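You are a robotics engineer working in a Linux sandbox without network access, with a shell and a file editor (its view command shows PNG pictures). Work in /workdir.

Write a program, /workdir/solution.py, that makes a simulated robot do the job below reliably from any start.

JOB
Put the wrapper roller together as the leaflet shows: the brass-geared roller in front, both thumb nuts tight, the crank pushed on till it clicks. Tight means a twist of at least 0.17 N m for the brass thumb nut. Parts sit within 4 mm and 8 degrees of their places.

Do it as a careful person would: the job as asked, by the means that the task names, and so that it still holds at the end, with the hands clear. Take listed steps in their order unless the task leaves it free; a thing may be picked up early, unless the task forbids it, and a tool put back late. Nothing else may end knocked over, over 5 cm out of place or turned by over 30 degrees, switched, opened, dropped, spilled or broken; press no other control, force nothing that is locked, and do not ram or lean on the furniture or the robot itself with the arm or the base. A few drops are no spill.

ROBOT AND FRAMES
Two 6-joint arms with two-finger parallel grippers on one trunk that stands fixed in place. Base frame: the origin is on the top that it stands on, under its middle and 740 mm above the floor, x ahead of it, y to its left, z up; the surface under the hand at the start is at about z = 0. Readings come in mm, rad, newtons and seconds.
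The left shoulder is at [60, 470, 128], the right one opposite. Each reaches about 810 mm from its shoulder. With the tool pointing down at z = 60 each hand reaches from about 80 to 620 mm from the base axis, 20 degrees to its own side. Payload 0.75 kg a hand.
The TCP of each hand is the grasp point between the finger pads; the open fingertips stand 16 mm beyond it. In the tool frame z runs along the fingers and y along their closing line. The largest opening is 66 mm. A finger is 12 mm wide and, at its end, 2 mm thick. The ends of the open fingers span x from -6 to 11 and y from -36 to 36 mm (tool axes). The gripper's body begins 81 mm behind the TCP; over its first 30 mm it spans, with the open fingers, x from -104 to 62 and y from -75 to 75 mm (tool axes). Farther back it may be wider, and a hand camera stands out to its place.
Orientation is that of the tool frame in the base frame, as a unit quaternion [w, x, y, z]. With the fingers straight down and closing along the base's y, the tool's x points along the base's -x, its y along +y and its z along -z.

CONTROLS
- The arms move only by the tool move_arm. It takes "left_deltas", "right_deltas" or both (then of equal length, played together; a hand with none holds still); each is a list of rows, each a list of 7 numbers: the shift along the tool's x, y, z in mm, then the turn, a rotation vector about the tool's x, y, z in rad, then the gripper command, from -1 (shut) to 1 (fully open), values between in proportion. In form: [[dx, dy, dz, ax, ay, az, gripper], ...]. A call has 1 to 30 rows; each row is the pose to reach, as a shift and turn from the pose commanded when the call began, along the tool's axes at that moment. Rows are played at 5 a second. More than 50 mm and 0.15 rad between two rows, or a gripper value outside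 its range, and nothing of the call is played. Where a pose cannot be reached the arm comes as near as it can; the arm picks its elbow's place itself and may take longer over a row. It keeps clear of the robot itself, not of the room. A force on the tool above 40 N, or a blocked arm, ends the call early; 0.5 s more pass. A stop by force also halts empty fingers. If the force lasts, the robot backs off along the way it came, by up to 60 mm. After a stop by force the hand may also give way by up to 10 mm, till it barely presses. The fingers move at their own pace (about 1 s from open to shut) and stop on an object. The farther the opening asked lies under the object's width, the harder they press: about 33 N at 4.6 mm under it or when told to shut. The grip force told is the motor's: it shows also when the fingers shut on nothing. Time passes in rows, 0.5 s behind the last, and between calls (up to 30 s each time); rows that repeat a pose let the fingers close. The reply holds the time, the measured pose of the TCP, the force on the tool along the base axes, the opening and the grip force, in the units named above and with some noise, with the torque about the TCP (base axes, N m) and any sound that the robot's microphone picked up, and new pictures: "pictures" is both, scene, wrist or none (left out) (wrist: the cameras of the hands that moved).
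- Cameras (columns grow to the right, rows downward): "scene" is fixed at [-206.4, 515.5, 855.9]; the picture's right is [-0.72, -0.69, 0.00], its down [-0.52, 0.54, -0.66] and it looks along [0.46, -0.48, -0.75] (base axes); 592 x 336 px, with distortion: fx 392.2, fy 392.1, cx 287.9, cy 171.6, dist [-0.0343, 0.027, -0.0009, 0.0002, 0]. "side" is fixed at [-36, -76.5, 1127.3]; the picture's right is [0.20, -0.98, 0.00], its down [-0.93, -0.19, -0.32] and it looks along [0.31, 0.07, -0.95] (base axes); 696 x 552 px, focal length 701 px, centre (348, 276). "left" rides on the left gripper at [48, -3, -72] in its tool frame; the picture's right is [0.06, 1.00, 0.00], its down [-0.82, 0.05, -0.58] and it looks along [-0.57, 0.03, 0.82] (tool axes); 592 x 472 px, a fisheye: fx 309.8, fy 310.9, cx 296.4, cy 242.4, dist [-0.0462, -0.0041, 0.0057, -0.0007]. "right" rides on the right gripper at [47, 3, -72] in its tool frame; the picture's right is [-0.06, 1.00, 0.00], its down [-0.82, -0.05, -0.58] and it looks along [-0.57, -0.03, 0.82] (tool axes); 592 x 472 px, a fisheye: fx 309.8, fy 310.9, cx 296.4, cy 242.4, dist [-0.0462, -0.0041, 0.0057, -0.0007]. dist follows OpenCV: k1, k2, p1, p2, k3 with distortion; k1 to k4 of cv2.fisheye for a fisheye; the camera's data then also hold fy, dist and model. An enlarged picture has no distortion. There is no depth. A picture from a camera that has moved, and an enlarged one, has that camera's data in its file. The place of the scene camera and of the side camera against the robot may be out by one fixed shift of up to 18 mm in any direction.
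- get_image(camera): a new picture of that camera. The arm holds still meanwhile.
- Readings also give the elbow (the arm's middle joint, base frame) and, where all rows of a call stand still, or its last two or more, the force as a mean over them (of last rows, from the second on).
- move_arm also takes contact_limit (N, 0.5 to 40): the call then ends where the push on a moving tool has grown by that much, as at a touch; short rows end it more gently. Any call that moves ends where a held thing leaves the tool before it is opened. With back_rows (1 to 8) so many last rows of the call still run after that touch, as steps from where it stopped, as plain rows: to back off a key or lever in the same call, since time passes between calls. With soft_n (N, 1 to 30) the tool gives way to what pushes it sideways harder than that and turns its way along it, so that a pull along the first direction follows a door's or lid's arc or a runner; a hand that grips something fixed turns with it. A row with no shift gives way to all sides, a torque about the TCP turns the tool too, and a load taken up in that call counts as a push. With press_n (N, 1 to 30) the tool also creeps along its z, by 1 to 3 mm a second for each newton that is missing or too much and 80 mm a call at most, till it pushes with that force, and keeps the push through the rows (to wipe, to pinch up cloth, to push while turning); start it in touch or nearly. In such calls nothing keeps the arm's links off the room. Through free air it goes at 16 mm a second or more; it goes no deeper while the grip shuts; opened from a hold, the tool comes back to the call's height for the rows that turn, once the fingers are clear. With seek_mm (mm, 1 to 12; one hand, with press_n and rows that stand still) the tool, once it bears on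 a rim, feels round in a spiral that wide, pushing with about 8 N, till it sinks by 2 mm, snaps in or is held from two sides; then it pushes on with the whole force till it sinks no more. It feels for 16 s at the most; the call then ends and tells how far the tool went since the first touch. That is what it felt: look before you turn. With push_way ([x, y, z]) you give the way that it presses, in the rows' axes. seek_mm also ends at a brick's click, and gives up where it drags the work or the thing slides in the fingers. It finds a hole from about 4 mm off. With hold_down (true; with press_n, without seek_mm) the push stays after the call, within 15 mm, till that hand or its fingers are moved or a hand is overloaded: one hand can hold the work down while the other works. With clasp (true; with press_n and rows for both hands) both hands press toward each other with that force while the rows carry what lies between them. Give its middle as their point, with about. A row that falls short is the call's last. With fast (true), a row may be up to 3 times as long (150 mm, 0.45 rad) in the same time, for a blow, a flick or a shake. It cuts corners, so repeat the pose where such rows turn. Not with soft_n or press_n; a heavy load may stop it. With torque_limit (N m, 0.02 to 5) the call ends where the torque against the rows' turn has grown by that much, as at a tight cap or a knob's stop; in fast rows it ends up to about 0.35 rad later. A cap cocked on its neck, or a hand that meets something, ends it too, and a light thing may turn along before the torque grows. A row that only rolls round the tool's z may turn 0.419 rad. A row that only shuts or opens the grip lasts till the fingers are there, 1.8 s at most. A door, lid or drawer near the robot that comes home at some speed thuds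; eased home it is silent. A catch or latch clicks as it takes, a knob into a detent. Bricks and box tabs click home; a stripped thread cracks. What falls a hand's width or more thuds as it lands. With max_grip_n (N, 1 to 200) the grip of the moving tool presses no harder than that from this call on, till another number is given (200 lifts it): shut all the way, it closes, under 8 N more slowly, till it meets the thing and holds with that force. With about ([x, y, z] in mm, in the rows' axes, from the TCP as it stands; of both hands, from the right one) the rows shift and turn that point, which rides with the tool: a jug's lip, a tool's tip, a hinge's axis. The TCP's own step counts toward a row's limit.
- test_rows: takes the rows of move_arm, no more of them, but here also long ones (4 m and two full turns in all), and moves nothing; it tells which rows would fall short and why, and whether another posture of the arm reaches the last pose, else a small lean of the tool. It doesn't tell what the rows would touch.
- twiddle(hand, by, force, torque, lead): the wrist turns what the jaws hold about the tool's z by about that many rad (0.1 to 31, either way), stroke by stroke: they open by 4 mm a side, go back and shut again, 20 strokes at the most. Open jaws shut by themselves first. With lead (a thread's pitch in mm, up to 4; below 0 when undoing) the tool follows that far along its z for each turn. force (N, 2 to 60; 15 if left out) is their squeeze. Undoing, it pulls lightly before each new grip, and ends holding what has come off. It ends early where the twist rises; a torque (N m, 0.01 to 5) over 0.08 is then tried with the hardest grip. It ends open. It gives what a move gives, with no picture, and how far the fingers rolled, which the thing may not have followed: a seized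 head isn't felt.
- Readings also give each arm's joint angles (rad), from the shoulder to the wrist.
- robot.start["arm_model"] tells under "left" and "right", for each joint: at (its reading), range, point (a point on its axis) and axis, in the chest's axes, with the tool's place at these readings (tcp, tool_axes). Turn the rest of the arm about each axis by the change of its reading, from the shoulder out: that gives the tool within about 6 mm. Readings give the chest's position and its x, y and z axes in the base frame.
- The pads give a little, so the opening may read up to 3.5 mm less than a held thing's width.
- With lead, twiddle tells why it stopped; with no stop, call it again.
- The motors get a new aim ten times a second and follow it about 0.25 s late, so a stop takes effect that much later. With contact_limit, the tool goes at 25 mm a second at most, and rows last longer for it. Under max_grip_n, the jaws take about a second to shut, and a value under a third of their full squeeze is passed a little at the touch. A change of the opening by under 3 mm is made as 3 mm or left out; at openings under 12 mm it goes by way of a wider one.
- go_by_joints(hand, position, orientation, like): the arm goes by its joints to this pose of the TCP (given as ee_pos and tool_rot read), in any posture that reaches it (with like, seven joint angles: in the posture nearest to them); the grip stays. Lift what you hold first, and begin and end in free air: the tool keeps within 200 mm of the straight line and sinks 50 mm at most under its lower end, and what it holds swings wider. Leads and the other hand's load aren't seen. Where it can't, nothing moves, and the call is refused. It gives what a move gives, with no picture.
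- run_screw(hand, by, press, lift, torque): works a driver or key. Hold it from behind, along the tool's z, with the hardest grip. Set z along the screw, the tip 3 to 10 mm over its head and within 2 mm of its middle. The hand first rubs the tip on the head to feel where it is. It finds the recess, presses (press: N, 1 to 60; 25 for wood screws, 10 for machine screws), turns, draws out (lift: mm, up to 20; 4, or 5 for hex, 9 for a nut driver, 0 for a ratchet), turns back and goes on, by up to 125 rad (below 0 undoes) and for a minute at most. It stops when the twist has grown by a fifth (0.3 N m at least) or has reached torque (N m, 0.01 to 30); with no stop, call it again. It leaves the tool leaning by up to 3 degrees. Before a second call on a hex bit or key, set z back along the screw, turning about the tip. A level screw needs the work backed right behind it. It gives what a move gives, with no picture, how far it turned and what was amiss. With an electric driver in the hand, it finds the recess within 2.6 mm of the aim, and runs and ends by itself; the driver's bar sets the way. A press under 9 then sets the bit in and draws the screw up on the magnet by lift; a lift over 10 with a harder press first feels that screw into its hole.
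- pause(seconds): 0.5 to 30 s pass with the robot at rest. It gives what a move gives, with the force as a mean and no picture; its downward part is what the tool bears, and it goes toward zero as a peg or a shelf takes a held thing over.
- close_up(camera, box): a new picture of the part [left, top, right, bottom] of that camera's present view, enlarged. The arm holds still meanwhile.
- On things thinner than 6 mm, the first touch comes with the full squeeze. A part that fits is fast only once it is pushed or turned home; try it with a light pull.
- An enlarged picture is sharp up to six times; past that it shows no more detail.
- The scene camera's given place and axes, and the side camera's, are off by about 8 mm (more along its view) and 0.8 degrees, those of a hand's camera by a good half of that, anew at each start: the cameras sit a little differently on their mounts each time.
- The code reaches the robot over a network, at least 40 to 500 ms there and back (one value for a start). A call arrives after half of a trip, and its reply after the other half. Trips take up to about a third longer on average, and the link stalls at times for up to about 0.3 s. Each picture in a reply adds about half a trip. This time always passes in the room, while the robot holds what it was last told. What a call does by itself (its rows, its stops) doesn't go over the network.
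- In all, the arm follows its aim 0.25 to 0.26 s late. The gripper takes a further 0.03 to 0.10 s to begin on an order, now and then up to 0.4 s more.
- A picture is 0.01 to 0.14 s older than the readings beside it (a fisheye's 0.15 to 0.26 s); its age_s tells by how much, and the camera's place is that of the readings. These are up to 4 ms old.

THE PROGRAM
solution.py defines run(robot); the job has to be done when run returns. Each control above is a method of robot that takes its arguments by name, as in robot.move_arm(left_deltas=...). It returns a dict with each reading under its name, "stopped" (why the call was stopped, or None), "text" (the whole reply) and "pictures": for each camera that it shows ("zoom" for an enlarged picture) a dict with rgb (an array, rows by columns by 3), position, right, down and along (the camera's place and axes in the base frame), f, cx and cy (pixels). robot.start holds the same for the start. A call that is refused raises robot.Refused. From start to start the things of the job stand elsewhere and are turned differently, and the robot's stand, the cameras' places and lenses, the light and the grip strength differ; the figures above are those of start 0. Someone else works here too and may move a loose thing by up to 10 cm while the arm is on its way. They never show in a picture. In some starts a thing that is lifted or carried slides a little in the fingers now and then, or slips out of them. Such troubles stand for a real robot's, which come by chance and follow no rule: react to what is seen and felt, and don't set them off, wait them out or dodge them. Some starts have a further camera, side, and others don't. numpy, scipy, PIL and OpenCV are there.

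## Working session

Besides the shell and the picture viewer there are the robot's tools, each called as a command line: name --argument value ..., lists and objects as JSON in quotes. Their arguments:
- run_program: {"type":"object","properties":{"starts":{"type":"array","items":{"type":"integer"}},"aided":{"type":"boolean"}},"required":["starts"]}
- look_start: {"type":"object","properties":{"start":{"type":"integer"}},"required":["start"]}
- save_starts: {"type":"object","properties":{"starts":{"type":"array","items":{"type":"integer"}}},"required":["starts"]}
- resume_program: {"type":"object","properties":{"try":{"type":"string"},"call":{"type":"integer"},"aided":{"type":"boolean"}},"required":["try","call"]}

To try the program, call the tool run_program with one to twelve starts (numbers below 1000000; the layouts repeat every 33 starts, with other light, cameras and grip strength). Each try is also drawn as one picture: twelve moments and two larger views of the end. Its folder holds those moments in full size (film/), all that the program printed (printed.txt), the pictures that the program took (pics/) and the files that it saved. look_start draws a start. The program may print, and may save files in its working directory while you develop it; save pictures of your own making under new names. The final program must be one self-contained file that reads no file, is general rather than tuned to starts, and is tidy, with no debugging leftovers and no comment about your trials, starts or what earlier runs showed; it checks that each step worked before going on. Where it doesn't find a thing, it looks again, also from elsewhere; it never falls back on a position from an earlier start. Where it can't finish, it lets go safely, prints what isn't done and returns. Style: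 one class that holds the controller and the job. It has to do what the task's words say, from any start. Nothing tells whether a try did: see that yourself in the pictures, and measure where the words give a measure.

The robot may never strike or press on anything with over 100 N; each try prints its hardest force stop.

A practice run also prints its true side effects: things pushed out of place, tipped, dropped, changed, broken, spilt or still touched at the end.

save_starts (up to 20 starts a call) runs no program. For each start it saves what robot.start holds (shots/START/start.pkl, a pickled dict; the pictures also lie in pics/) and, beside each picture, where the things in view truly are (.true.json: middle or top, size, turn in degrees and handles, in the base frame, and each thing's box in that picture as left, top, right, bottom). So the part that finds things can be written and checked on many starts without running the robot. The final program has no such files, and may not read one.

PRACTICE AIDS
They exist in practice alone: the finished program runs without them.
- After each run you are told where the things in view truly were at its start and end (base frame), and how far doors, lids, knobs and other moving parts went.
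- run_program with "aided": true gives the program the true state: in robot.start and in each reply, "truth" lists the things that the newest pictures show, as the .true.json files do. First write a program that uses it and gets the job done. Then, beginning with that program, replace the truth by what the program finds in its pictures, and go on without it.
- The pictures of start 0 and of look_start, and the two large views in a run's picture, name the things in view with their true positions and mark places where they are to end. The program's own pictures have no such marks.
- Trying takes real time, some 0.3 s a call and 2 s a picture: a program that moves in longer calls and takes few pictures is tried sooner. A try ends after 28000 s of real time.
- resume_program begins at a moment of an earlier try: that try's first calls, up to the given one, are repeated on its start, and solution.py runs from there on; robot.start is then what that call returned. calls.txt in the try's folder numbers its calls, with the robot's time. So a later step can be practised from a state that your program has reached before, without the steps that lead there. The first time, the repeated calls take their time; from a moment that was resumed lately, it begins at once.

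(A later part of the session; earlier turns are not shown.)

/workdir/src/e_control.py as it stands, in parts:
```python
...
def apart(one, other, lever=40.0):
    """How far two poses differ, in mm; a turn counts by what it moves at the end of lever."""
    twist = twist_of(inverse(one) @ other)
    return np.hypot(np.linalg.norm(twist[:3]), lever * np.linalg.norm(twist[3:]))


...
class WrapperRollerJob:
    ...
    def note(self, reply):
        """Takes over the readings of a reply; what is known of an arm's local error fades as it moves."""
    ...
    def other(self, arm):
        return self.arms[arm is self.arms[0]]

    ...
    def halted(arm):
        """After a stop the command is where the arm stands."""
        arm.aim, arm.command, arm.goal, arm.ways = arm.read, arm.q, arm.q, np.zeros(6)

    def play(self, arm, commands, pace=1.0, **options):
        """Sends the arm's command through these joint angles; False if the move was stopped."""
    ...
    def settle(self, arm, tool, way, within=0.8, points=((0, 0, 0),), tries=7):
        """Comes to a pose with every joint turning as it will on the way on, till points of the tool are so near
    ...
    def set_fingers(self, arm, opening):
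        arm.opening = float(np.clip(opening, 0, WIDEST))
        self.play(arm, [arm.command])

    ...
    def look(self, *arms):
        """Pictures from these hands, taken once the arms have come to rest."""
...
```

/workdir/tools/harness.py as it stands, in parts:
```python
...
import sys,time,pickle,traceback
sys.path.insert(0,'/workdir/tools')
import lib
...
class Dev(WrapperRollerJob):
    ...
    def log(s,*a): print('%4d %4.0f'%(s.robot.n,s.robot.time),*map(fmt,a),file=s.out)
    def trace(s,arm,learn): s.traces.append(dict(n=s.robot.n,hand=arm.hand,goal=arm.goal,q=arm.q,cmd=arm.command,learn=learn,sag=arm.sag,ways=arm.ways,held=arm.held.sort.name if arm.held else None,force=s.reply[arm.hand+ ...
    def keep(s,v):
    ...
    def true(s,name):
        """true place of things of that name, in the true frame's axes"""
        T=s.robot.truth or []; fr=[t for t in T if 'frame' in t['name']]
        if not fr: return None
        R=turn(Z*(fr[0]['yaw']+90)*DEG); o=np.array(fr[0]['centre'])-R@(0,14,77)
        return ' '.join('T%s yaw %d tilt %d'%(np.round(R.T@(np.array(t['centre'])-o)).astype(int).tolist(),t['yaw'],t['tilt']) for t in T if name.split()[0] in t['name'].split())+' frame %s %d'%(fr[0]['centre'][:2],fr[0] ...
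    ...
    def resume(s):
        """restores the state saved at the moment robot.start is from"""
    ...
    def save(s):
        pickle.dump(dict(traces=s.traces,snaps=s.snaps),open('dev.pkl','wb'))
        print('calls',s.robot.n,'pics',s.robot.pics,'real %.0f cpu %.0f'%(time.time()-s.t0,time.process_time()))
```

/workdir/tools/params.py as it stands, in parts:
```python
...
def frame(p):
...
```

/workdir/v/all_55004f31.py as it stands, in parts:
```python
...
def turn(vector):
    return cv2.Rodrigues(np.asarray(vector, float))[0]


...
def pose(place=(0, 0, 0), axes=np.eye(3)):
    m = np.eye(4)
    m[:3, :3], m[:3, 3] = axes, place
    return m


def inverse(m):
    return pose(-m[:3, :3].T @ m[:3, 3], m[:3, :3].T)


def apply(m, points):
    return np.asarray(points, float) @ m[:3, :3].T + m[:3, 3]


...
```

```bash
cd /workdir && W=260 tools/lg 025_start3 400
```

```text
 418  673 resumed /workdir/runs/024_start3/mark_0418.pkl nut on
 418  673 start [0.21 -90.24 157.43] q5 0.846 lag 0.002 gap 21.80 32.40 F [3.90 3.20 13.80] M [-0.19 0.11 0.09] [right joints allow a turn about the tool's z of: [2.094, -3.84]]
 418  673 [0.8 0.6 0.9 2.9 94.0 48.5]
 419  674 relieved [0.27 -90.27 157.48] q5 0.846 lag 0.009 gap 21.80 32.90 F [-1.70 -1.10 -6.10] M [0.07 -0.01 0.06] [right joints allow a turn about the tool's z of: [2.094, -3.84]]
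 420  675 roll 0.6 [-0.16 -90.73 157.35] q5 1.457 lag 0.013 gap 21.80 33.50 F [10.40 10.20 2.60] M [-0.23 0.25 0.13] [right joints allow a turn about the tool's z of: [1.571, -4.538]]
 421  676 roll 0.6 [-0.52 -90.66 157.29] q5 2.068 lag 0.017 gap 21.60 32.80 F [0.70 0.50 -6.10] M [-0.13 0.05 0.12] [right joints allow a turn about the tool's z of: [0.873, -5.061]]
 422  677 roll 0.6 [-0.59 -90.58 157.46] q5 2.688 lag 0.012 gap 21.60 33.10 F [0.10 0.20 -7.10] M [-0.03 0.08 0.13] [right joints allow a turn about the tool's z of: [0.349, -5.76]]
 423  678 open [-0.50 -90.84 160.00] q5 2.697 lag 0.003 gap 32.60 0.00 F [-3.60 -4.00 -3.80] M [0.15 -0.03 0.01] [right joints allow a turn about the tool's z of: [0.349, -5.76]]
 425  680 T[-133, -74, 17] yaw -77 tilt 0 T[0, -90, 148] yaw -35 tilt 0 frame [415.0, 14.0] -90
 426  683 roll -5.4 [-0.19 -90.62 161.75] q5 -2.688 lag -0.012 gap 32.60 0.00 F [-1.40 -0.90 -1.90] M [-0.05 0.06 -0.08] [right joints allow a turn about the tool's z of: [5.76, -0.349]]
 427  684 shut [-0.02 -89.88 161.96] q5 -2.695 lag -0.005 gap 22.40 32.90 F [2.70 2.40 -0.40] M [-0.03 0.15 -0.10] [right joints allow a turn about the tool's z of: [5.76, -0.349]]
 428  686 roll 1.8 [-0.59 -91.25 161.89] q5 -0.920 lag 0.020 gap 22.80 33.10 F [4.30 3.40 -0.50] M [-0.08 0.11 0.13] [right joints allow a turn about the tool's z of: [3.84, -2.094]]
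 429  688 roll 1.8 [-1.82 -90.29 162.44] q5 0.885 lag 0.015 gap 22.40 32.90 F [-7.60 -6.30 -5.50] M [-0.17 -0.09 0.09] [right joints allow a turn about the tool's z of: [2.094, -3.84]]
 430  690 roll 1.8 [-0.52 -89.31 162.32] q5 2.691 lag 0.009 gap 22.30 33.30 F [2.00 2.50 -0.80] M [0.00 0.19 0.15] [right joints allow a turn about the tool's z of: [0.349, -5.76]]
 431  690 open [-1.30 -89.93 162.37] q5 2.697 lag 0.003 gap 33.20 0.10 F [-1.40 -1.50 -3.40] M [0.09 -0.06 0.11] [right joints allow a turn about the tool's z of: [0.349, -5.76]]
 433  692 T[-133, -74, 17] yaw -77 tilt 0 T[0, -90, 147] yaw 10 tilt 0 frame [415.0, 14.0] -90
 434  695 roll -5.4 [0.06 -89.32 163.10] q5 -2.691 lag -0.009 gap 33.20 0.10 F [10.00 9.70 3.20] M [-0.06 0.06 -0.09] [right joints allow a turn about the tool's z of: [5.76, -0.349]]
 435  696 shut [0.38 -90.03 162.82] q5 -2.698 lag -0.002 gap 22.40 32.90 F [7.60 7.00 -0.40] M [-0.05 0.06 -0.06] [right joints allow a turn about the tool's z of: [5.76, -0.349]]
 436  698 roll 1.8 [-0.60 -92.47 163.06] q5 -0.915 lag 0.015 gap 21.90 33.00 F [-4.80 -5.80 -1.60] M [-0.09 0.05 0.13] [right joints allow a turn about the tool's z of: [3.84, -2.094]]
 437  700 roll 1.8 [-2.49 -90.12 162.97] q5 0.885 lag 0.015 gap 21.80 33.00 F [-1.80 -0.80 0.50] M [-0.29 0.13 0.14] [right joints allow a turn about the tool's z of: [2.094, -3.84]]
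 438  702 roll 1.8 [-0.43 -89.03 163.00] q5 2.684 lag 0.016 gap 21.80 33.40 F [5.90 5.50 1.10] M [-0.10 0.11 0.15] [right joints allow a turn about the tool's z of: [0.349, -5.76]]
 439  703 open [-0.43 -89.03 163.22] q5 2.693 lag 0.007 gap 32.60 0.20 F [1.20 0.90 -1.50] M [0.11 0.00 0.12] [right joints allow a turn about the tool's z of: [0.349, -5.76]]
 441  704 T[-133, -74, 17] yaw -77 tilt 0 T[0, -90, 146] yaw 71 tilt 0 frame [415.0, 14.0] -90
 442  708 roll -5.4 [-0.03 -89.50 163.88] q5 -2.695 lag -0.005 gap 32.60 0.10 F [7.30 8.90 2.60] M [-0.07 0.11 -0.08] [right joints allow a turn about the tool's z of: [5.76, -0.349]]
 443  709 shut [0.22 -90.09 163.69] q5 -2.698 lag -0.002 gap 22.40 32.90 F [-3.20 -3.20 0.20] M [0.12 -0.09 0.02] [right joints allow a turn about the tool's z of: [5.76, -0.349]]
 444  710 roll 1.8 [-0.68 -91.42 163.42] q5 -0.916 lag 0.016 gap 22.40 33.10 F [6.20 6.40 3.50] M [-0.17 0.00 0.13] [right joints allow a turn about the tool's z of: [3.84, -2.094]]
 445  712 roll 1.8 [-2.25 -90.47 163.36] q5 0.887 lag 0.013 gap 21.90 33.10 F [-4.30 -2.50 -0.10] M [-0.17 -0.06 0.08] [right joints allow a turn about the tool's z of: [2.094, -3.84]]
 446  714 roll 1.8 [-0.53 -88.90 163.63] q5 2.686 lag 0.014 gap 21.80 33.00 F [6.60 6.80 2.30] M [-0.07 0.12 0.09] [right joints allow a turn about the tool's z of: [0.349, -5.76]]
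 447  715 open [-0.52 -88.98 163.63] q5 2.691 lag 0.009 gap 32.60 0.00 F [7.60 7.90 2.10] M [-0.01 0.11 0.07] [right joints allow a turn about the tool's z of: [0.349, -5.76]]
 449  716 T[-133, -74, 17] yaw -77 tilt 0 T[0, -90, 145] yaw 115 tilt 0 frame [415.0, 14.0] -90
 450  720 roll -5.4 [-0.59 -90.69 164.09] q5 -2.686 lag -0.014 gap 32.60 0.10 F [0.10 -0.70 -0.90] M [-0.06 -0.01 -0.09] [right joints allow a turn about the tool's z of: [5.76, -0.349]]
 451  721 shut [-1.01 -90.51 164.25] q5 -2.693 lag -0.007 gap 22.40 32.70 F [-4.30 -4.20 -0.60] M [0.12 0.00 -0.08] [right joints allow a turn about the tool's z of: [5.76, -0.349]]
 452  722 roll 1.8 [-0.82 -90.51 164.35] q5 -0.913 lag 0.013 gap 22.60 33.00 F [3.00 1.90 0.10] M [-0.15 0.18 0.11] [right joints allow a turn about the tool's z of: [3.84, -2.094]]
 453  724 roll 1.8 [-0.68 -90.68 164.69] q5 0.887 lag 0.013 gap 22.40 32.80 F [-7.40 -7.00 -2.70] M [-0.09 -0.17 0.15] [right joints allow a turn about the tool's z of: [2.094, -3.84]]
 454  726 roll 1.8 [-0.87 -90.59 164.47] q5 2.686 lag 0.014 gap 22.40 33.40 F [1.60 0.00 0.50] M [0.06 -0.08 0.10] [right joints allow a turn about the tool's z of: [0.349, -5.76]]
 455  727 open [-0.53 -90.27 164.60] q5 2.697 lag 0.003 gap 33.50 0.00 F [-3.70 -4.40 -2.90] M [0.12 -0.06 0.03] [right joints allow a turn about the tool's z of: [0.349, -5.76]]
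 457  728 T[-133, -74, 17] yaw -77 tilt 0 T[0, -90, 144] yaw 168 tilt 0 frame [415.0, 14.0] -90
 458  732 roll -5.4 [-0.24 -89.88 165.20] q5 -2.686 lag -0.014 gap 33.50 0.10 F [-0.30 1.30 -1.80] M [-0.06 -0.02 -0.09] [right joints allow a turn about the tool's z of: [5.76, -0.349]]
 459  732 shut [-0.10 -90.22 165.27] q5 -2.695 lag -0.005 gap 21.60 33.30 F [5.00 3.70 -0.40] M [-0.04 0.15 -0.13] [right joints allow a turn about the tool's z of: [5.76, -0.349]]
 460  734 roll 1.8 [-0.74 -91.39 165.23] q5 -0.916 lag 0.016 gap 21.60 33.30 F [3.20 3.60 3.10] M [-0.06 -0.10 0.08] [right joints allow a turn about the tool's z of: [3.84, -2.094]]
 461  736 roll 1.8 [-1.86 -90.50 165.40] q5 0.885 lag 0.015 gap 21.40 33.70 F [-2.50 -2.50 0.50] M [-0.37 0.02 0.08] [right joints allow a turn about the tool's z of: [2.094, -3.84]]
 462  737 roll 1.8 [-0.85 -89.63 164.99] q5 2.683 lag 0.017 gap 21.60 32.70 F [-5.40 -6.10 -0.50] M [-0.04 -0.05 0.14] [right joints allow a turn about the tool's z of: [0.349, -5.76]]
 463  738 open [-1.42 -89.21 165.05] q5 2.690 lag 0.010 gap 32.60 0.00 F [-0.90 -1.30 -0.80] M [0.01 0.05 0.12] [right joints allow a turn about the tool's z of: [0.349, -5.76]]
 465  740 T[-133, -74, 17] yaw -77 tilt 0 T[0, -90, 143] yaw -141 tilt 0 frame [415.0, 14.0] -90
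 466  743 roll -5.4 [-0.93 -89.38 165.75] q5 -2.691 lag -0.009 gap 32.60 0.20 F [-1.50 -0.90 -2.50] M [0.01 -0.08 -0.06] [right joints allow a turn about the tool's z of: [5.76, -0.349]]
 467  744 shut [-0.30 -90.24 165.76] q5 -2.700 lag 0.000 gap 22.30 33.40 F [4.20 3.90 2.00] M [-0.14 0.06 -0.07] [right joints allow a turn about the tool's z of: [5.76, -0.349]]
 468  746 roll 1.8 [-0.77 -91.13 165.93] q5 -0.918 lag 0.018 gap 22.40 32.80 F [3.90 4.40 3.90] M [-0.07 -0.03 0.09] [right joints allow a turn about the tool's z of: [3.84, -2.094]]
 469  748 roll 1.8 [-1.61 -90.52 166.00] q5 0.883 lag 0.017 gap 22.40 33.30 F [5.20 6.40 3.40] M [-0.44 0.11 0.09] [right joints allow a turn about the tool's z of: [2.094, -3.84]]
 470  750 roll 1.8 [-1.02 -89.89 165.67] q5 2.681 lag 0.019 gap 22.40 32.60 F [3.40 2.80 2.10] M [-0.16 0.01 0.12] [right joints allow a turn about the tool's z of: [0.349, -5.76]]
 471  751 open [-0.97 -88.70 166.03] q5 2.695 lag 0.005 gap 33.30 0.20 F [1.30 2.80 0.80] M [-0.13 0.01 0.11] [right joints allow a turn about the tool's z of: [0.349, -5.76]]
 473  752 T[-133, -74, 17] yaw -77 tilt 0 T[0, -90, 143] yaw -89 tilt 0 frame [415.0, 14.0] -90
 474  755 roll -5.4 [-0.54 -89.17 166.24] q5 -2.690 lag -0.010 gap 33.30 0.00 F [-0.20 0.40 0.30] M [0.00 -0.02 -0.09] [right joints allow a turn about the tool's z of: [5.76, -0.349]]
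 475  756 shut [0.42 -89.72 166.25] q5 -2.698 lag -0.002 gap 21.40 33.20 F [6.50 6.70 3.90] M [-0.12 0.10 -0.01] [right joints allow a turn about the tool's z of: [5.76, -0.349]]
 476  758 roll 1.8 [-0.71 -92.52 166.09] q5 -0.916 lag 0.016 gap 21.40 33.70 F [3.40 3.40 5.00] M [-0.08 -0.01 0.14] [right joints allow a turn about the tool's z of: [3.84, -2.094]]
 477  760 roll 1.8 [-2.77 -90.41 165.96] q5 0.883 lag 0.017 gap 21.40 32.50 F [0.80 1.60 3.00] M [-0.27 0.02 0.09] [right joints allow a turn about the tool's z of: [2.094, -3.84]]
 478  762 STOP stopped in row 5 (right hand): the held thing left the tool; the commanded pose is now the measured one
 478  762 roll 1.8 [-2.77 -89.67 167.70] q5 2.557 lag 0.000 gap 0.00 23.30 F [-3.90 -3.70 -1.60] M [0.05 -0.11 -0.11] [right joints allow a turn about the tool's z of: [0.349, -5.585] stopped in row 5 (right hand): the held thing left the tool; the commanded p
 479  763 open [-3.62 -89.31 167.96] q5 2.557 lag 0.000 gap 33.00 0.00 F [-2.30 -0.90 -0.10] M [-0.15 0.01 -0.02] [right joints allow a turn about the tool's z of: [0.349, -5.585]]
 481  764 T[-133, -74, 17] yaw -77 tilt 0 T[0, -90, 142] yaw 42 tilt 0 frame [415.0, 14.0] -90
 482  768 roll -5.4 [-3.00 -89.68 166.67] q5 -2.834 lag -0.009 gap 33.00 0.00 F [-1.90 -1.50 -0.70] M [0.04 -0.07 -0.11] [right joints allow a turn about the tool's z of: [5.76, -0.175]]
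 483  769 stopped right stopped in row 1 (right hand): the held thing left the tool; the commanded pose is now the measured one
 483  769 shut [-1.73 -89.78 168.55] q5 -2.845 lag 0.000 gap 0.00 25.60 F [1.60 2.10 0.30] M [-0.09 0.08 -0.02] [right joints allow a turn about the tool's z of: [5.76, -0.175] stopped in row 1 (right hand): the held thing left the tool; the commanded pose is 
 484  771 roll 1.8 [-1.72 -90.12 168.45] q5 -1.009 lag 0.012 gap 0.00 26.00 F [3.60 2.80 1.40] M [-0.06 0.05 0.08] [right joints allow a turn about the tool's z of: [4.014, -1.92]]
 485  772 roll 1.8 [-2.16 -90.02 168.43] q5 0.838 lag 0.014 gap 0.00 25.80 F [4.10 3.20 1.60] M [-0.06 -0.01 0.09] [right joints allow a turn about the tool's z of: [2.094, -3.84]]
 486  774 roll 1.8 [-1.96 -89.28 168.45] q5 2.684 lag 0.016 gap 0.00 25.60 F [-0.90 -1.30 -0.70] M [-0.07 0.05 0.08] [right joints allow a turn about the tool's z of: [0.349, -5.76]]
 487  775 open [-1.96 -89.28 168.45] q5 2.693 lag 0.007 gap 33.00 0.00 F [-3.00 -4.20 -2.10] M [0.06 0.02 0.13] [right joints allow a turn about the tool's z of: [0.349, -5.76]]
 489  776 T[-133, -74, 17] yaw -77 tilt 0 T[0, -90, 142] yaw 42 tilt 0 frame [415.0, 14.0] -90
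 490  780 roll -5.4 [-1.63 -88.75 167.03] q5 -2.693 lag -0.007 gap 33.00 0.10 F [2.90 4.50 1.70] M [0.04 -0.06 -0.09] [right joints allow a turn about the tool's z of: [5.76, -0.349]]
 491  781 shut [-2.22 -90.36 168.73] q5 -2.700 lag 0.000 gap 0.00 25.80 F [-4.00 -4.80 -2.30] M [0.06 0.04 -0.07] [right joints allow a turn about the tool's z of: [5.76, -0.349]]
```

```bash
cd /workdir
cat > solution.py <<'EOF'
import sys; sys.path.insert(0,'/workdir/tools')
from harness import *
class D(Dev):
    def rest(s,arm):
        arm.goal,arm.ways=arm.q,np.zeros(6); s.play(arm,[arm.q+arm.sag])
    def roll(s,arm,angle,stride=0.4,**kw):
        n=int(abs(angle)/stride)+1
        rows=[[0,0,0,0,0,angle*(k+1)/n,float(2*arm.opening/WIDEST-1)] for k in range(n)]
        r=s.note(s.robot.move_arm(**{arm.hand+'_deltas':rows},pictures='none',**kw))
        if r['stopped']: s.log('STOP',r['stopped']); s.halted(arm)
        else:
            d=np.zeros(6); d[5]=SIGN[arm.hand]*angle
            arm.aim=arm.aim@pose(axes=turn(Z*angle)); arm.command=arm.command+d; arm.goal=arm.goal+d
        s.rep(arm,'roll %.2f'%angle)
    def tq(s,arm): return -np.dot(s.reply[arm.hand+'_ft_torque'],arm.read[:3,2])
    def rep(s,arm,t):
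        r=s.reply; T=inverse(s.frame.pose)@s.tool(arm)
        s.log(t,T[:3,3],'q5 %.3f lag %.3f'%(arm.q[5],arm.command[5]-arm.q[5]),'gap',arm.gap,'Fz',r[arm.hand+'_ft_force'][2],'M',s.tq(arm),[l for l in r['text'].split('\n') if not l.startswith(('left','right','chest','time_s'))])
    def nut_test(s,arm):
        s.rest(arm); s.rep(arm,'relieved')
        sg=SIGN[arm.hand]; done=0; z0=s.tool(arm)[2,3]
        for stroke in range(9):
            left=2.7-sg*arm.command[5]
            if done+left<31: s.roll(arm,left); done+=left
            else:
                while sg*arm.command[5]<2.6:
                    M=s.tq(arm); st=0.25 if M<0.19 else 0.04
                    s.roll(arm,st,0.1); done+=st
                    if s.tq(arm)>0.24: s.look(s.other(arm)); s.log(done,s.true('nut'),'mean',s.tq(arm))
                    if s.tq(arm)>0.55: return s.fin(arm)
                    s.cnt=getattr(s,'cnt',0)+(M>=0.19)
                    if s.cnt>30: return s.fin(arm)
            s.set_fingers(arm,33)
            s.roll(arm,-5.4)
            tool=s.tool(arm); want=tool.copy(); want[:3,3]=apply(s.frame.pose,(0,-90,z0-done/6.28+1))
            if apart(tool,want)>2.5: s.settle(arm,want,-Z,1.0); s.rest(arm); s.rep(arm,'settled')
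            s.set_fingers(arm,0)
    def fin(s,arm):
        s.set_fingers(arm,33); s.rep(arm,'open')
        s.look(s.other(arm)); s.log(s.true('nut'))
def run(robot):
    j=D(robot)
    try:
        j.resume()
        j.nut_test(j.arms[1])
    except Exception: j.log(traceback.format_exc()[-900:])
    finally: j.save()
EOF
```

```text
(no output)
```

resume_program --try "024_start3" --call 418 --aided true

```text
start 3: the program ran to its end; ended at 866 s after 168 calls; force stops 0; side effects: none; picture: runs/026_start3/film.png
truly, at the start (base frame, mm): steel flour pan middle [274.0, 395.0, 18.0], turned 43.0 degrees; white wiper bar middle [536.0, -331.0, 23.0], turned 114.0 degrees; drive roller middle [490.0, 281.0, 25.0], turned 0.0 degrees; blue bearing block middle [262.0, 213.0, 23.0], turned 5.0 degrees; white wiper bar middle [470.0, -290.0, 23.0], turned -90.0 degrees; idler roller middle [420.0, 292.0, 25.0], turned 0.0 degrees; blue bearing block middle [159.0, 18.0, 15.0], turned 86.0 degrees; yellow hopper middle [205.0, -322.0, 26.0], turned -117.0 degrees; grey gear guard middle [375.0, -195.0, 58.0], turned -90.0 degrees; brass thumb nut middle [282.0, -74.0, 17.0], turned -77.0 degrees; brass thumb nut middle [263.0, -189.0, 17.0], turned -112.0 degrees; crank middle [400.0, -317.0, 19.0], turned 0.0 degrees; red roller frame middle [415.0, 14.0, 77.0], turned -90.0 degrees; green drying board middle [385.0, 0.0, 11.0], turned -90.0 degrees; wrapper roller leaflet middle [637.0, 0.0, 133.0], turned -90.0 degrees
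truly, at the end (base frame, mm): steel flour pan middle [413.0, 0.0, 31.0], turned 90.0 degrees; white wiper bar middle [452.0, -1.0, 105.0], turned 90.0 degrees; drive roller middle [398.0, -6.0, 98.0], turned 0.0 degrees; blue bearing block middle [415.0, 90.0, 119.0], turned 90.0 degrees; white wiper bar middle [377.0, -1.0, 105.0], turned 90.0 degrees; idler roller middle [430.0, 4.0, 98.0], turned 180.0 degrees; blue bearing block middle [413.0, -91.0, 118.0], turned 90.0 degrees; yellow hopper middle [205.0, -322.0, 26.0], turned -117.0 degrees; grey gear guard middle [374.0, -195.0, 58.0], turned -90.0 degrees; brass thumb nut middle [281.0, -74.0, 17.0], turned -77.0 degrees; brass thumb nut middle [414.0, -91.0, 142.0], turned 48.0 degrees; crank middle [399.0, -318.0, 19.0], turned 0.0 degrees; red roller frame middle [414.0, 13.0, 77.0], turned -90.0 degrees; green drying board middle [384.0, 0.0, 11.0], turned -90.0 degrees; wrapper roller leaflet middle [637.0, 0.0, 133.0], turned -90.0 degrees
calls 586 pics 28 real 409 cpu 2
```

```bash
cd /workdir && W=200 tools/lg 026_start3 400 | sed 's/T\[-133[^T]*//'
```

```text
 418  673 resumed /workdir/runs/024_start3/mark_0418.pkl nut on
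 419  674 relieved [0.28 -90.35 157.48] q5 0.848 lag 0.002 gap 21.80 Fz 7.00 M 0.08 []
 420  676 roll 1.85 [-0.73 -90.46 156.84] q5 2.686 lag 0.014 gap 21.60 Fz 3.70 M 0.10 []
 422  680 roll -5.40 [-0.70 -90.69 156.73] q5 -2.691 lag -0.009 gap 32.60 Fz -2.10 M -0.07 []
 424  685 roll 5.40 [-0.80 -90.67 156.70] q5 2.684 lag 0.016 gap 22.40 Fz -0.70 M 0.12 []
 426  689 roll -5.40 [-1.28 -90.87 157.36] q5 -2.684 lag -0.016 gap 33.30 Fz -5.10 M -0.10 []
 428  694 roll 5.40 [-0.65 -90.14 157.18] q5 2.684 lag 0.016 gap 21.60 Fz -0.10 M 0.09 []
 430  698 roll -5.40 [-1.00 -89.97 156.42] q5 -2.688 lag -0.012 gap 32.60 Fz 2.10 M -0.09 []
 432  703 roll 5.40 [-0.80 -90.73 156.13] q5 2.681 lag 0.019 gap 22.40 Fz 0.30 M 0.14 []
 434  707 roll -5.40 [-1.12 -91.12 157.41] q5 -2.684 lag -0.016 gap 33.30 Fz -2.00 M -0.04 []
 436  712 roll 5.40 [-1.06 -90.79 157.16] q5 2.683 lag 0.017 gap 21.60 Fz -0.20 M 0.13 []
 438  716 roll -5.40 [-0.70 -90.37 156.74] q5 -2.686 lag -0.014 gap 32.60 Fz -0.40 M -0.07 []
 440  721 roll 5.40 [-0.59 -89.67 156.35] q5 2.686 lag 0.014 gap 22.40 Fz -0.70 M 0.12 []
 442  726 roll -5.40 [-1.46 -91.09 158.10] q5 -2.684 lag -0.016 gap 33.30 Fz -3.90 M -0.06 []
 445  729 settled [-0.79 -90.02 152.46] q5 -2.683 lag 0.000 gap 33.30 Fz 1.00 M 0.03 []
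 447  732 roll 0.25 [-0.63 -90.27 152.48] q5 -2.442 lag 0.009 gap 22.30 Fz 1.00 M 0.12 []
 448  733 roll 0.25 [-0.62 -90.33 152.48] q5 -2.194 lag 0.011 gap 22.10 Fz 0.50 M 0.11 []
 449  734 roll 0.25 [-0.63 -90.31 152.48] q5 -1.943 lag 0.010 gap 22.10 Fz 0.50 M 0.13 []
 450  735 roll 0.25 [-0.66 -90.40 152.43] q5 -1.693 lag 0.010 gap 22.10 Fz 5.70 M 0.10 []
 451  737 roll 0.25 [-0.71 -90.37 152.43] q5 -1.447 lag 0.014 gap 21.90 Fz 1.40 M 0.15 []
 452  738 roll 0.25 [-0.67 -90.43 152.44] q5 -1.192 lag 0.009 gap 21.90 Fz 0.90 M 0.16 []
 453  739 roll 0.25 [-0.64 -90.47 152.35] q5 -0.946 lag 0.013 gap 21.90 Fz 0.10 M 0.13 []
 454  740 roll 0.25 [-0.74 -90.64 152.29] q5 -0.696 lag 0.013 gap 21.80 Fz -0.50 M 0.14 []
 455  742 roll 0.25 [-0.89 -90.83 152.25] q5 -0.447 lag 0.014 gap 21.80 Fz 3.50 M 0.11 []
 456  743 roll 0.25 [-0.95 -90.82 152.25] q5 -0.192 lag 0.009 gap 21.80 Fz 0.00 M 0.15 []
 457  744 roll 0.25 [-1.06 -90.74 152.15] q5 0.059 lag 0.008 gap 21.60 Fz 0.20 M 0.13 []
 458  745 roll 0.25 [-1.11 -90.70 152.06] q5 0.307 lag 0.010 gap 21.60 Fz 0.50 M 0.12 []
 459  747 roll 0.25 [-1.14 -90.65 152.06] q5 0.555 lag 0.012 gap 21.60 Fz 0.10 M 0.11 []
 460  748 roll 0.25 [-1.18 -90.51 152.06] q5 0.808 lag 0.009 gap 21.60 Fz 1.60 M 0.12 []
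 461  749 roll 0.25 [-1.22 -90.41 152.06] q5 1.059 lag 0.008 gap 21.60 Fz 0.40 M 0.12 []
 462  750 roll 0.25 [-1.15 -90.28 152.10] q5 1.307 lag 0.010 gap 21.60 Fz 0.30 M 0.11 []
 463  752 roll 0.25 [-1.19 -90.29 151.97] q5 1.557 lag 0.010 gap 21.60 Fz 3.60 M 0.14 []
 464  753 roll 0.25 [-1.08 -90.07 151.97] q5 1.808 lag 0.009 gap 21.60 Fz 2.90 M 0.13 []
 465  754 roll 0.25 [-0.96 -90.04 151.98] q5 2.056 lag 0.011 gap 21.60 Fz 0.80 M 0.13 []
 466  755 roll 0.25 [-0.90 -90.02 151.98] q5 2.306 lag 0.011 gap 21.60 Fz -2.70 M 0.15 []
 467  757 roll 0.25 [-0.65 -90.07 151.74] q5 2.553 lag 0.014 gap 21.60 Fz 1.20 M 0.13 []
 468  758 roll 0.25 [-0.60 -90.00 151.65] q5 2.803 lag 0.014 gap 21.60 Fz -0.40 M 0.14 []
 470  762 roll -5.40 [-0.91 -89.85 152.61] q5 -2.569 lag -0.014 gap 32.60 Fz 0.80 M -0.07 []
 472  765 roll 0.25 [-0.75 -90.25 152.61] q5 -2.342 lag 0.009 gap 22.40 Fz -0.90 M 0.15 []
 473  766 roll 0.25 [-0.74 -90.32 152.61] q5 -2.091 lag 0.008 gap 22.40 Fz -0.70 M 0.16 []
 474  767 roll 0.25 [-0.80 -90.27 152.52] q5 -1.845 lag 0.012 gap 22.40 Fz 0.10 M 0.14 []
 475  769 roll 0.25 [-0.88 -90.39 152.48] q5 -1.592 lag 0.009 gap 22.40 Fz 0.70 M 0.10 []
 476  770 roll 0.25 [-0.85 -90.42 152.40] q5 -1.344 lag 0.011 gap 22.40 Fz 3.80 M 0.13 []
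 477  771 roll 0.25 [-0.83 -90.39 152.41] q5 -1.096 lag 0.013 gap 22.40 Fz -0.60 M 0.12 []
 478  772 roll 0.25 [-0.88 -90.50 152.41] q5 -0.843 lag 0.010 gap 22.40 Fz 0.00 M 0.10 []
 479  774 roll 0.25 [-0.85 -90.42 152.45] q5 -0.592 lag 0.009 gap 22.40 Fz 0.00 M 0.13 []
 480  775 roll 0.25 [-0.97 -90.57 152.31] q5 -0.344 lag 0.011 gap 22.40 Fz 3.70 M 0.09 []
 481  776 roll 0.25 [-0.96 -90.48 152.35] q5 -0.094 lag 0.011 gap 22.40 Fz 0.50 M 0.13 []
 482  778 roll 0.25 [-0.96 -90.65 152.31] q5 0.159 lag 0.008 gap 22.40 Fz 2.50 M 0.10 []
 483  779 roll 0.25 [-0.98 -90.54 152.29] q5 0.400 lag 0.017 gap 22.40 Fz 4.40 M 0.14 []
 484  780 roll 0.25 [-0.99 -90.46 152.42] q5 0.654 lag 0.013 gap 22.40 Fz 0.00 M 0.15 []
 485  782 roll 0.25 [-1.12 -90.56 152.30] q5 0.904 lag 0.013 gap 22.40 Fz 0.30 M 0.12 []
 486  783 roll 0.25 [-1.17 -90.49 152.32] q5 1.148 lag 0.019 gap 22.40 Fz -2.20 M 0.31 []
 488  784 38.10 T[0, -90, 142] yaw 67 tilt 0 frame [415.0, 14.0] -90 mean 0.24
 489  785 roll 0.04 [-1.16 -90.48 152.42] q5 1.189 lag 0.018 gap 22.40 Fz 0.00 M 0.36 []
 491  786 38.14 T[0, -90, 142] yaw 65 tilt 0 frame [415.0, 14.0] -90 mean 0.27
 492  788 roll 0.04 [-1.21 -90.43 152.32] q5 1.223 lag 0.024 gap 22.40 Fz 0.30 M 0.37 []
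 494  789 38.18 T[0, -90, 142] yaw 64 tilt 0 frame [415.0, 14.0] -90 mean 0.25
 495  790 roll 0.04 [-1.70 -90.29 152.41] q5 1.271 lag 0.016 gap 22.40 Fz 1.10 M 0.37 []
 497  791 38.22 T[0, -90, 142] yaw 63 tilt 0 frame [415.0, 14.0] -90 mean 0.24
 498  792 roll 0.04 [-1.88 -90.18 152.40] q5 1.307 lag 0.020 gap 22.40 Fz -0.60 M 0.33 []
 500  793 38.26 T[0, -90, 142] yaw 63 tilt 0 frame [415.0, 14.0] -90 mean 0.27
 501  794 roll 0.04 [-2.08 -89.90 152.30] q5 1.351 lag 0.016 gap 22.40 Fz 0.60 M 0.32 []
 503  795 38.30 T[0, -90, 142] yaw 63 tilt 0 frame [415.0, 14.0] -90 mean 0.21
 504  796 roll 0.04 [-2.16 -89.81 152.31] q5 1.391 lag 0.016 gap 22.40 Fz -1.20 M 0.34 []
 506  798 38.34 T[0, -90, 142] yaw 63 tilt 0 frame [415.0, 14.0] -90 mean 0.24
 507  799 roll 0.04 [-2.34 -89.38 152.31] q5 1.435 lag 0.012 gap 22.30 Fz -0.50 M 0.13 []
 508  800 roll 0.25 [-2.86 -88.68 152.29] q5 1.679 lag 0.018 gap 21.60 Fz 1.70 M 0.38 []
 510  801 38.63 T[0, -90, 142] yaw 62 tilt 0 frame [415.0, 14.0] -90 mean 0.27
 511  802 roll 0.04 [-2.94 -88.58 152.29] q5 1.717 lag 0.020 gap 21.60 Fz 0.10 M 0.42 []
 513  803 38.67 T[0, -90, 142] yaw 62 tilt 0 frame [415.0, 14.0] -90 mean 0.29
 514  804 roll 0.04 [-3.08 -88.30 152.28] q5 1.754 lag 0.023 gap 21.60 Fz 0.10 M 0.39 []
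 516  806 38.71 T[0, -90, 142] yaw 62 tilt 0 frame [415.0, 14.0] -90 mean 0.32
 517  807 roll 0.04 [-3.33 -87.81 152.28] q5 1.798 lag 0.019 gap 21.80 Fz -0.10 M 0.42 []
 519  808 38.75 T[0, -90, 142] yaw 61 tilt 0 frame [415.0, 14.0] -90 mean 0.31
 520  809 roll 0.04 [-3.60 -87.39 152.29] q5 1.836 lag 0.021 gap 21.80 Fz 0.60 M 0.44 []
 522  810 38.79 T[0, -90, 142] yaw 61 tilt 0 frame [415.0, 14.0] -90 mean 0.31
 523  811 roll 0.04 [-3.61 -86.79 152.20] q5 1.887 lag 0.010 gap 21.60 Fz -0.60 M 0.12 []
 524  812 roll 0.25 [-3.22 -83.93 152.23] q5 2.124 lag 0.023 gap 20.60 Fz -3.40 M 0.43 []
 526  814 39.08 T[0, -90, 142] yaw 61 tilt 0 frame [415.0, 14.0] -90 mean 0.35
 527  815 roll 0.04 [-3.13 -83.45 152.30] q5 2.166 lag 0.021 gap 20.60 Fz -10.00 M 0.49 []
 529  816 39.12 T[0, -90, 142] yaw 60 tilt 0 frame [415.0, 14.0] -90 mean 0.34
 530  817 roll 0.04 [-2.70 -82.92 152.55] q5 2.211 lag 0.016 gap 20.20 Fz -3.10 M 0.32 []
 532  818 39.16 T[-1, -90, 142] yaw 60 tilt 0 frame [415.0, 14.0] -90 mean 0.31
 533  819 roll 0.04 [-2.70 -82.71 152.49] q5 2.243 lag 0.024 gap 20.20 Fz -0.10 M 0.43 []
 535  820 39.20 T[-1, -90, 142] yaw 60 tilt 0 frame [415.0, 14.0] -90 mean 0.36
 536  821 roll 0.04 [-2.60 -82.62 152.45] q5 2.279 lag 0.028 gap 20.20 Fz -0.10 M 0.47 []
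 538  822 39.24 T[-1, -90, 142] yaw 60 tilt 0 frame [415.0, 14.0] -90 mean 0.36
 539  824 roll 0.04 [-2.22 -82.33 152.60] q5 2.325 lag 0.022 gap 20.10 Fz -0.30 M 0.27 []
 541  825 39.28 T[-1, -90, 142] yaw 60 tilt 0 frame [415.0, 14.0] -90 mean 0.22
 542  826 roll 0.04 [-2.08 -82.00 152.58] q5 2.365 lag 0.022 gap 19.70 Fz -0.60 M 0.44 []
 544  827 39.32 T[-132, -73, 17] yaw -77 tilt 0 T[0, -90, 142] yaw 60 tilt 0 frame [414.0, 13.0] -90 mean 0.34
 545  828 roll 0.04 [-1.66 -81.90 152.72] q5 2.416 lag 0.011 gap 19.60 Fz -2.80 M 0.20 []
 546  829 roll 0.04 [-1.11 -81.72 152.75] q5 2.452 lag 0.015 gap 18.90 Fz 0.10 M 0.18 []
 547  830 roll 0.25 [1.09 -79.80 152.99] q5 2.690 lag 0.027 gap 16.80 Fz -0.90 M 0.37 []
 549  831 39.65 T[-132, -73, 17] yaw -77 tilt 0 T[0, -90, 142] yaw 59 tilt 0 frame [414.0, 13.0] -90 mean 0.32
 551  836 roll -5.40 [-2.78 -88.68 150.63] q5 -2.672 lag -0.011 gap 33.00 Fz -0.10 M -0.09 []
 555  841 settled [-1.22 -89.33 149.21] q5 -2.676 lag 0.002 gap 32.80 Fz 0.90 M 0.04 []
 557  844 roll 0.25 [-1.10 -90.86 149.60] q5 -2.449 lag 0.025 gap 21.80 Fz 0.60 M 0.56 []
 559  845 39.90 T[-132, -73, 17] yaw -77 tilt 0 T[0, -90, 142] yaw 50 tilt 0 frame [414.0, 13.0] -90 mean 0.41
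 560  846 roll 0.04 [-0.70 -90.87 149.61] q5 -2.407 lag 0.023 gap 21.90 Fz 0.30 M 0.53 []
 562  847 39.94 T[-132, -73, 17] yaw -77 tilt 0 T[0, -90, 142] yaw 50 tilt 0 frame [414.0, 13.0] -90 mean 0.38
 563  848 roll 0.04 [-0.44 -91.13 149.64] q5 -2.372 lag 0.028 gap 21.90 Fz 0.30 M 0.50 []
 565  849 39.98 T[-132, -73, 17] yaw -77 tilt 0 T[0, -90, 142] yaw 49 tilt 0 frame [414.0, 13.0] -90 mean 0.39
 566  850 roll 0.04 [-0.03 -91.17 149.55] q5 -2.330 lag 0.026 gap 22.10 Fz 0.80 M 0.47 []
 568  851 40.02 T[-132, -73, 17] yaw -77 tilt 0 T[0, -90, 142] yaw 49 tilt 0 frame [414.0, 13.0] -90 mean 0.37
 569  852 roll 0.04 [0.49 -91.12 149.57] q5 -2.288 lag 0.024 gap 22.30 Fz 0.60 M 0.45 []
 571  854 40.06 T[-132, -73, 17] yaw -77 tilt 0 T[0, -90, 142] yaw 48 tilt 0 frame [414.0, 13.0] -90 mean 0.30
 572  855 roll 0.04 [0.84 -91.26 149.60] q5 -2.243 lag 0.019 gap 22.30 Fz 0.10 M 0.44 []
 574  856 40.10 T[-132, -73, 17] yaw -77 tilt 0 T[0, -90, 142] yaw 48 tilt 0 frame [414.0, 13.0] -90 mean 0.36
 575  857 roll 0.04 [1.09 -91.49 149.69] q5 -2.204 lag 0.020 gap 22.30 Fz 0.20 M 0.21 []
 576  858 roll 0.04 [1.51 -91.86 149.69] q5 -2.164 lag 0.020 gap 21.90 Fz -0.20 M 0.21 []
 577  859 roll 0.04 [1.94 -92.23 149.69] q5 -2.126 lag 0.022 gap 21.90 Fz -0.20 M 0.27 []
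 579  860 40.22 T[0, -90, 142] yaw 48 tilt 0 frame [414.0, 13.0] -90 mean 0.22
 580  861 roll 0.04 [2.31 -92.61 149.70] q5 -2.082 lag 0.018 gap 21.60 Fz 0.00 M 0.21 []
 581  862 roll 0.04 [2.72 -92.81 149.80] q5 -2.042 lag 0.018 gap 21.40 Fz -0.80 M 0.18 []
 582  863 roll 0.25 [5.00 -95.08 149.79] q5 -1.796 lag 0.022 gap 20.20 Fz -0.20 M 0.21 []
 583  864 roll 0.04 [5.44 -95.61 149.98] q5 -1.751 lag 0.017 gap 19.90 Fz 2.30 M 0.06 []
 584  865 open [1.51 -92.42 150.06] q5 -1.744 lag 0.010 gap 33.00 Fz 0.60 M 0.07 []
 586  866 T[0, -90, 142] yaw 48 tilt 0 frame [414.0, 13.0] -90
```

```bash
cd /workdir
W=230 tools/lg 024_start12 30 110 | grep -v step | head -50; echo; W=200 tools/lg 024_start3 245 292
```

```text
  34   60   study l34 [-1.7 -2.0 0.7 0.6 -0.8 0.1] f:0.50/9 b:0.89/41
  34   60   study l34 [-1.7 -1.6 0.3 0.7 -0.7 0.1] f:0.31/10 b:0.88/41 pan:0.95/72
  34   60   seen [0.6 -4.4 2.1 -0.4 0.4 0.4]
  36   63   at grasp [-0.6 1.0 0.5 -0.3 0.2 0.1]
  37   65   shut [-1.2 0.6 1.9 -0.0 -0.2 0.0] 2.30
  38   66 DELIVER pan left 0.71 to [418.0 2.2 20.7 0.0 0.0 -0.0] 3 16
  42   84   lookout 43 1.83
  47   95   study l46 [0.5 -0.5 0.4 0.1 0.5 -0.2] r47 [2.5 -1.1 0.7 -0.1 -0.3 -0.3] f:0.96/210 b:0.97/173
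  47   95   study l46 [0.8 -0.6 1.4 -0.0 0.3 -0.2] r47 [2.3 -1.1 0.5 -0.1 -0.3 -0.2] f:0.95/215 b:0.98/173 pan:0.96/176
  47   95   hold [-0.0 0.5 3.0 -1.4 0.9 0.3] 2.30 at [1.4 -1.3 131.2 -1.3 1.7 -0.1] T[1, -2, 132] yaw 90 tilt 1 frame [415.0, 14.0] -90
  50  100   align 10.77 1.12
  53  101   study l52 [0.1 -0.3 0.1 0.0 0.0 0.0] r53 [0.0 0.1 0.2 -0.0 -0.1 -0.0] f:0.95/213 b:0.97/173
  53  101   study l52 [0.0 -0.2 0.2 0.0 0.0 0.0] r53 [0.1 -0.0 0.2 -0.1 -0.1 -0.1] f:0.95/213 b:0.97/173 pan:0.93/177
  53  101   hold [-0.5 -0.1 -0.2 -0.4 0.0 0.0] 2.30 at [-0.3 -0.9 141.1 -0.0 0.5 0.1] T[-1, -2, 141] yaw 90 tilt 1 frame [415.0, 14.0] -90
  54  103   align 1.37 0.43
  70  115   study l69 [2.5 1.7 -0.2 0.3 -0.1 0.3] r70 [0.4 -0.2 0.1 -0.0 -0.0 -0.0] f:0.91/202 b:0.92/187
  70  115   study l69 [2.5 1.6 -0.1 0.2 -0.2 0.3] r70 [0.4 -0.2 0.1 -0.0 -0.0 -0.0] f:0.92/204 b:0.92/187 pan:0.92/161
  70  115   hold [-2.4 0.4 1.7 2.2 -0.1 -0.2] 2.30 at [-2.0 -0.5 42.5 0.0 -2.6 -0.6] T[-1, -1, 42] yaw 90 tilt 2 frame [415.0, 14.0] -90
  74  121   align 3.62 0.42
  77  124   short -0.71 T[1, 0, 32] yaw 90 tilt 1 frame [415.0, 14.0] -90
  83  129   study l82 [1.7 -0.4 0.3 0.2 0.2 -0.2] r83 [0.2 -0.0 0.1 0.0 -0.0 -0.0] f:0.82/304 b:0.97/234
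  83  129   study l82 [1.7 -0.4 0.5 0.2 0.2 -0.2] r83 [0.2 -0.1 0.1 -0.0 0.0 -0.0] f:0.81/303 b:0.97/234 pan:0.87/146
  83  129   left at pan 0.87 [2.9 1.3 17.7 0.5 -6.2 0.5] T[1, 0, 31] yaw 90 tilt 0 frame [415.0, 14.0] -90
  83  129 TROUBLE the pan is not in its seat
  83  129 PLAN pan [420.3 3.7 17.7 0.5 -6.2 0.3] left 3.32 open 26 to [177.4 102.9 0.0 0.0 0.0 180.0] 0 16
  88  146   study l88 [0.1 -0.6 1.2 0.0 -0.1 -0.0] f:0.92/184 b:0.93/82
  88  146   study l88 [0.1 -0.6 1.4 0.0 -0.2 -0.0] f:0.92/184 b:0.93/82 pan:0.85/99
  88  146   seen [-4.7 0.8 -0.9 0.2 2.2 -2.5]
  88  146 TROUBLE a pose is out of reach of the left arm
  88  146 PLAN pan [415.7 4.5 16.3 0.8 -4.1 -2.1] left 6.38 open 26 to [282.3 52.9 8.0 0.0 0.0 180.0] 0 16
  92  161   study l92 [0.5 0.6 1.0 0.1 0.2 -0.1] f:0.70/180 b:0.87/71
  92  161   study l92 [0.4 0.6 1.0 0.1 0.3 -0.1] f:0.70/179 b:0.87/71 pan:0.89/103
  92  161   seen [9.5 7.9 -5.5 -0.9 -0.7 2.3]
  92  161 PLAN pan [425.9 12.1 11.6 -0.1 -4.8 0.2] right 7.03 open 18 to [282.3 52.9 8.0 0.0 0.0 -0.0] 0 16
  96  177   study r96 [0.8 -0.2 1.6 -0.3 0.5 0.1] f:0.79/169 b:0.93/54
  96  177   study r96 [1.0 -0.2 1.5 -0.3 0.5 0.1] f:0.80/168 b:0.93/54 pan:0.92/36
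  96  177   seen [-3.1 -0.3 -0.7 -0.2 -1.3 -0.2]
  99  181   at grasp [-1.3 -2.2 -5.5 0.2 -0.3 -0.2]
 100  183   shut [-4.2 1.5 -4.5 0.0 -0.3 0.4] 3.10
 101  184 DELIVER pan right 1.49 to [177.4 102.9 0.0 0.0 0.0 -0.0] 0 16
 101  184 TROUBLE no free way for the right arm
 102  190 DELIVER pan right 1.49 to [177.4 102.9 0.0 0.0 0.0 -0.0] 0 16
 102  190 TROUBLE no free way for the right arm
 102  190 TROUBLE a pose is out of reach of the right arm
 102  190 TROUBLE a pose is out of reach of the right arm
 102  190 Traceback (most recent call last):
  File "solution.py", line 18, in run
    for sort in (PAN,BAR,IDLER,DRIVE,BLOCK,NUT): j.mount(sort)
                                                 ~~~~~~~^^^^^^
  File "/workdir/v/all_55004f31.py", line 1582, in mount

 246  382   at grasp [1.0 -0.1 1.4 -0.2 -0.1 0.2]
 247  383   shut [0.9 -0.1 1.9 -0.2 -0.1 0.2] 18.90
 248  384 DELIVER block left 0.09 to [421.1 91.8 104.4 -0.0 -0.0 -179.6] 0 34
 251  402   lookout 33 1.66
 255  408   study l254 [0.2 1.0 0.5 0.2 -0.1 -0.0] r255 [0.1 -0.4 0.5 -0.2 0.2 0.0] f:0.93/291 b:0.94/81
 255  408   study l254 [0.0 0.8 0.5 0.2 -0.1 -0.0] r255 [0.0 -0.2 0.7 -0.2 0.2 -0.0] f:0.93/291 b:0.94/82 block:0.91/184
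 255  408   hold [-0.1 -0.0 -0.7 -0.9 0.3 -0.2] 18.90 at [0.5 84.8 141.6 -0.3 -0.5 -179.8] T[0, 85, 141] yaw 90 tilt 1 T[-256, 18, 15] yaw 86 tilt 0 frame [415.0, 14.0] -90
 258  413   align 9.74 0.50
 261  414   study l260 [-0.0 -0.1 -0.0 0.1 -0.0 0.0] r261 [-0.0 0.0 0.0 -0.0 -0.0 0.0] f:0.93/291 b:0.92/87
 261  414   study l260 [-0.1 -0.1 -0.1 0.1 -0.0 0.0] r261 [-0.0 -0.0 0.0 -0.0 -0.0 0.1] f:0.93/291 b:0.92/87 block:0.91/183
 261  414   hold [-0.0 0.0 0.0 0.3 0.0 0.0] 18.90 at [-0.3 90.0 150.4 -0.4 -0.3 179.9] T[-1, 90, 150] yaw 90 tilt 1 T[-256, 18, 15] yaw 86 tilt 0 frame [415.0, 14.0] -90
 262  416   align 0.68 0.51
 263  417     step 27.00 [-1.82 -0.31 0.75] [11.60 -12.00 2.30]
 264  418     step 22.00 [-1.53 -0.47 1.77] [10.50 -11.10 2.90]
 265  419     step 17.00 [-0.63 -0.43 3.35] [9.90 -10.50 2.20]
 266  420     step 12.00 [-0.32 0.12 1.66] [-4.20 5.00 -2.20]
 267  421     step 7.00 [0.24 -0.16 6.12] [-2.70 2.80 0.80]
 268  422     step 2.00 [0.56 -0.87 7.52] [0.30 -0.90 4.00]
 268  422   short 9.53 T[0, 89, 127] yaw 90 tilt 0 T[-256, 18, 15] yaw 86 tilt 0 frame [415.0, 14.0] -90
 268  422 TROUBLE the block did not go in
 270  425 DELIVER block left 0.09 to [420.3 92.2 104.4 0.0 0.0 0.5] 0 34
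 274  443   lookout 36 1.67
 279  451   study l278 [-0.2 0.1 0.0 -0.0 -0.2 0.0] r279 [0.3 0.3 0.0 -0.2 0.2 0.2] f:0.96/301 b:0.95/94
 279  451   study l278 [-0.3 0.0 0.0 -0.1 -0.1 0.1] r279 [0.3 0.4 0.0 -0.2 0.2 0.1] f:0.96/301 b:0.94/95 block:0.96/184
 279  451   hold [0.1 0.0 0.1 0.5 -0.1 0.1] 18.90 at [0.3 90.2 148.8 -0.5 -0.2 -0.1] T[1, 90, 148] yaw -90 tilt 1 T[-256, 18, 15] yaw 86 tilt 0 frame [415.0, 14.0] -90
 280  453   align 1.21 0.60
 281  454     step 27.00 [1.61 -0.10 0.50] [11.80 -10.90 4.20]
 282  455     step 22.00 [1.87 -0.17 1.90] [10.70 -10.70 3.70]
 283  456     step 17.00 [1.82 -0.12 6.96] [9.30 -8.80 5.90]
 284  456     step 12.00 [1.70 -0.09 11.98] [5.20 -4.80 12.40]
 284  456   short 23.98 T[2, 90, 142] yaw -90 tilt 2 T[-256, 18, 15] yaw 86 tilt 0 frame [415.0, 14.0] -90
 284  456 TROUBLE the block did not go in
 286  459 DELIVER block left 0.08 to [420.5 92.0 104.4 -0.0 -0.0 -179.6] 0 34
 291  479   lookout 34 1.66
  File "solution.py", line 18, in run
    for sort in (PAN,BAR,IDLER,DRIVE,BLOCK,NUT): j.mount(sort)
                                                 ~~~~~~~^^^^^^
  File "/workdir/v/all_55004f31.py", line 1586, in mount
    self.deliver(arm)
    ~~~~~~~~~~~~^^^^^
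  File "/workdir/v/all_55004f31.py", line 1533, in deliver
    self.nut_test(arm)
    ~~~~~~~~~~~~~^^^^^
  File "solution.py", line 10, in nut_test
    raise Exception('end')
Exception: end
```

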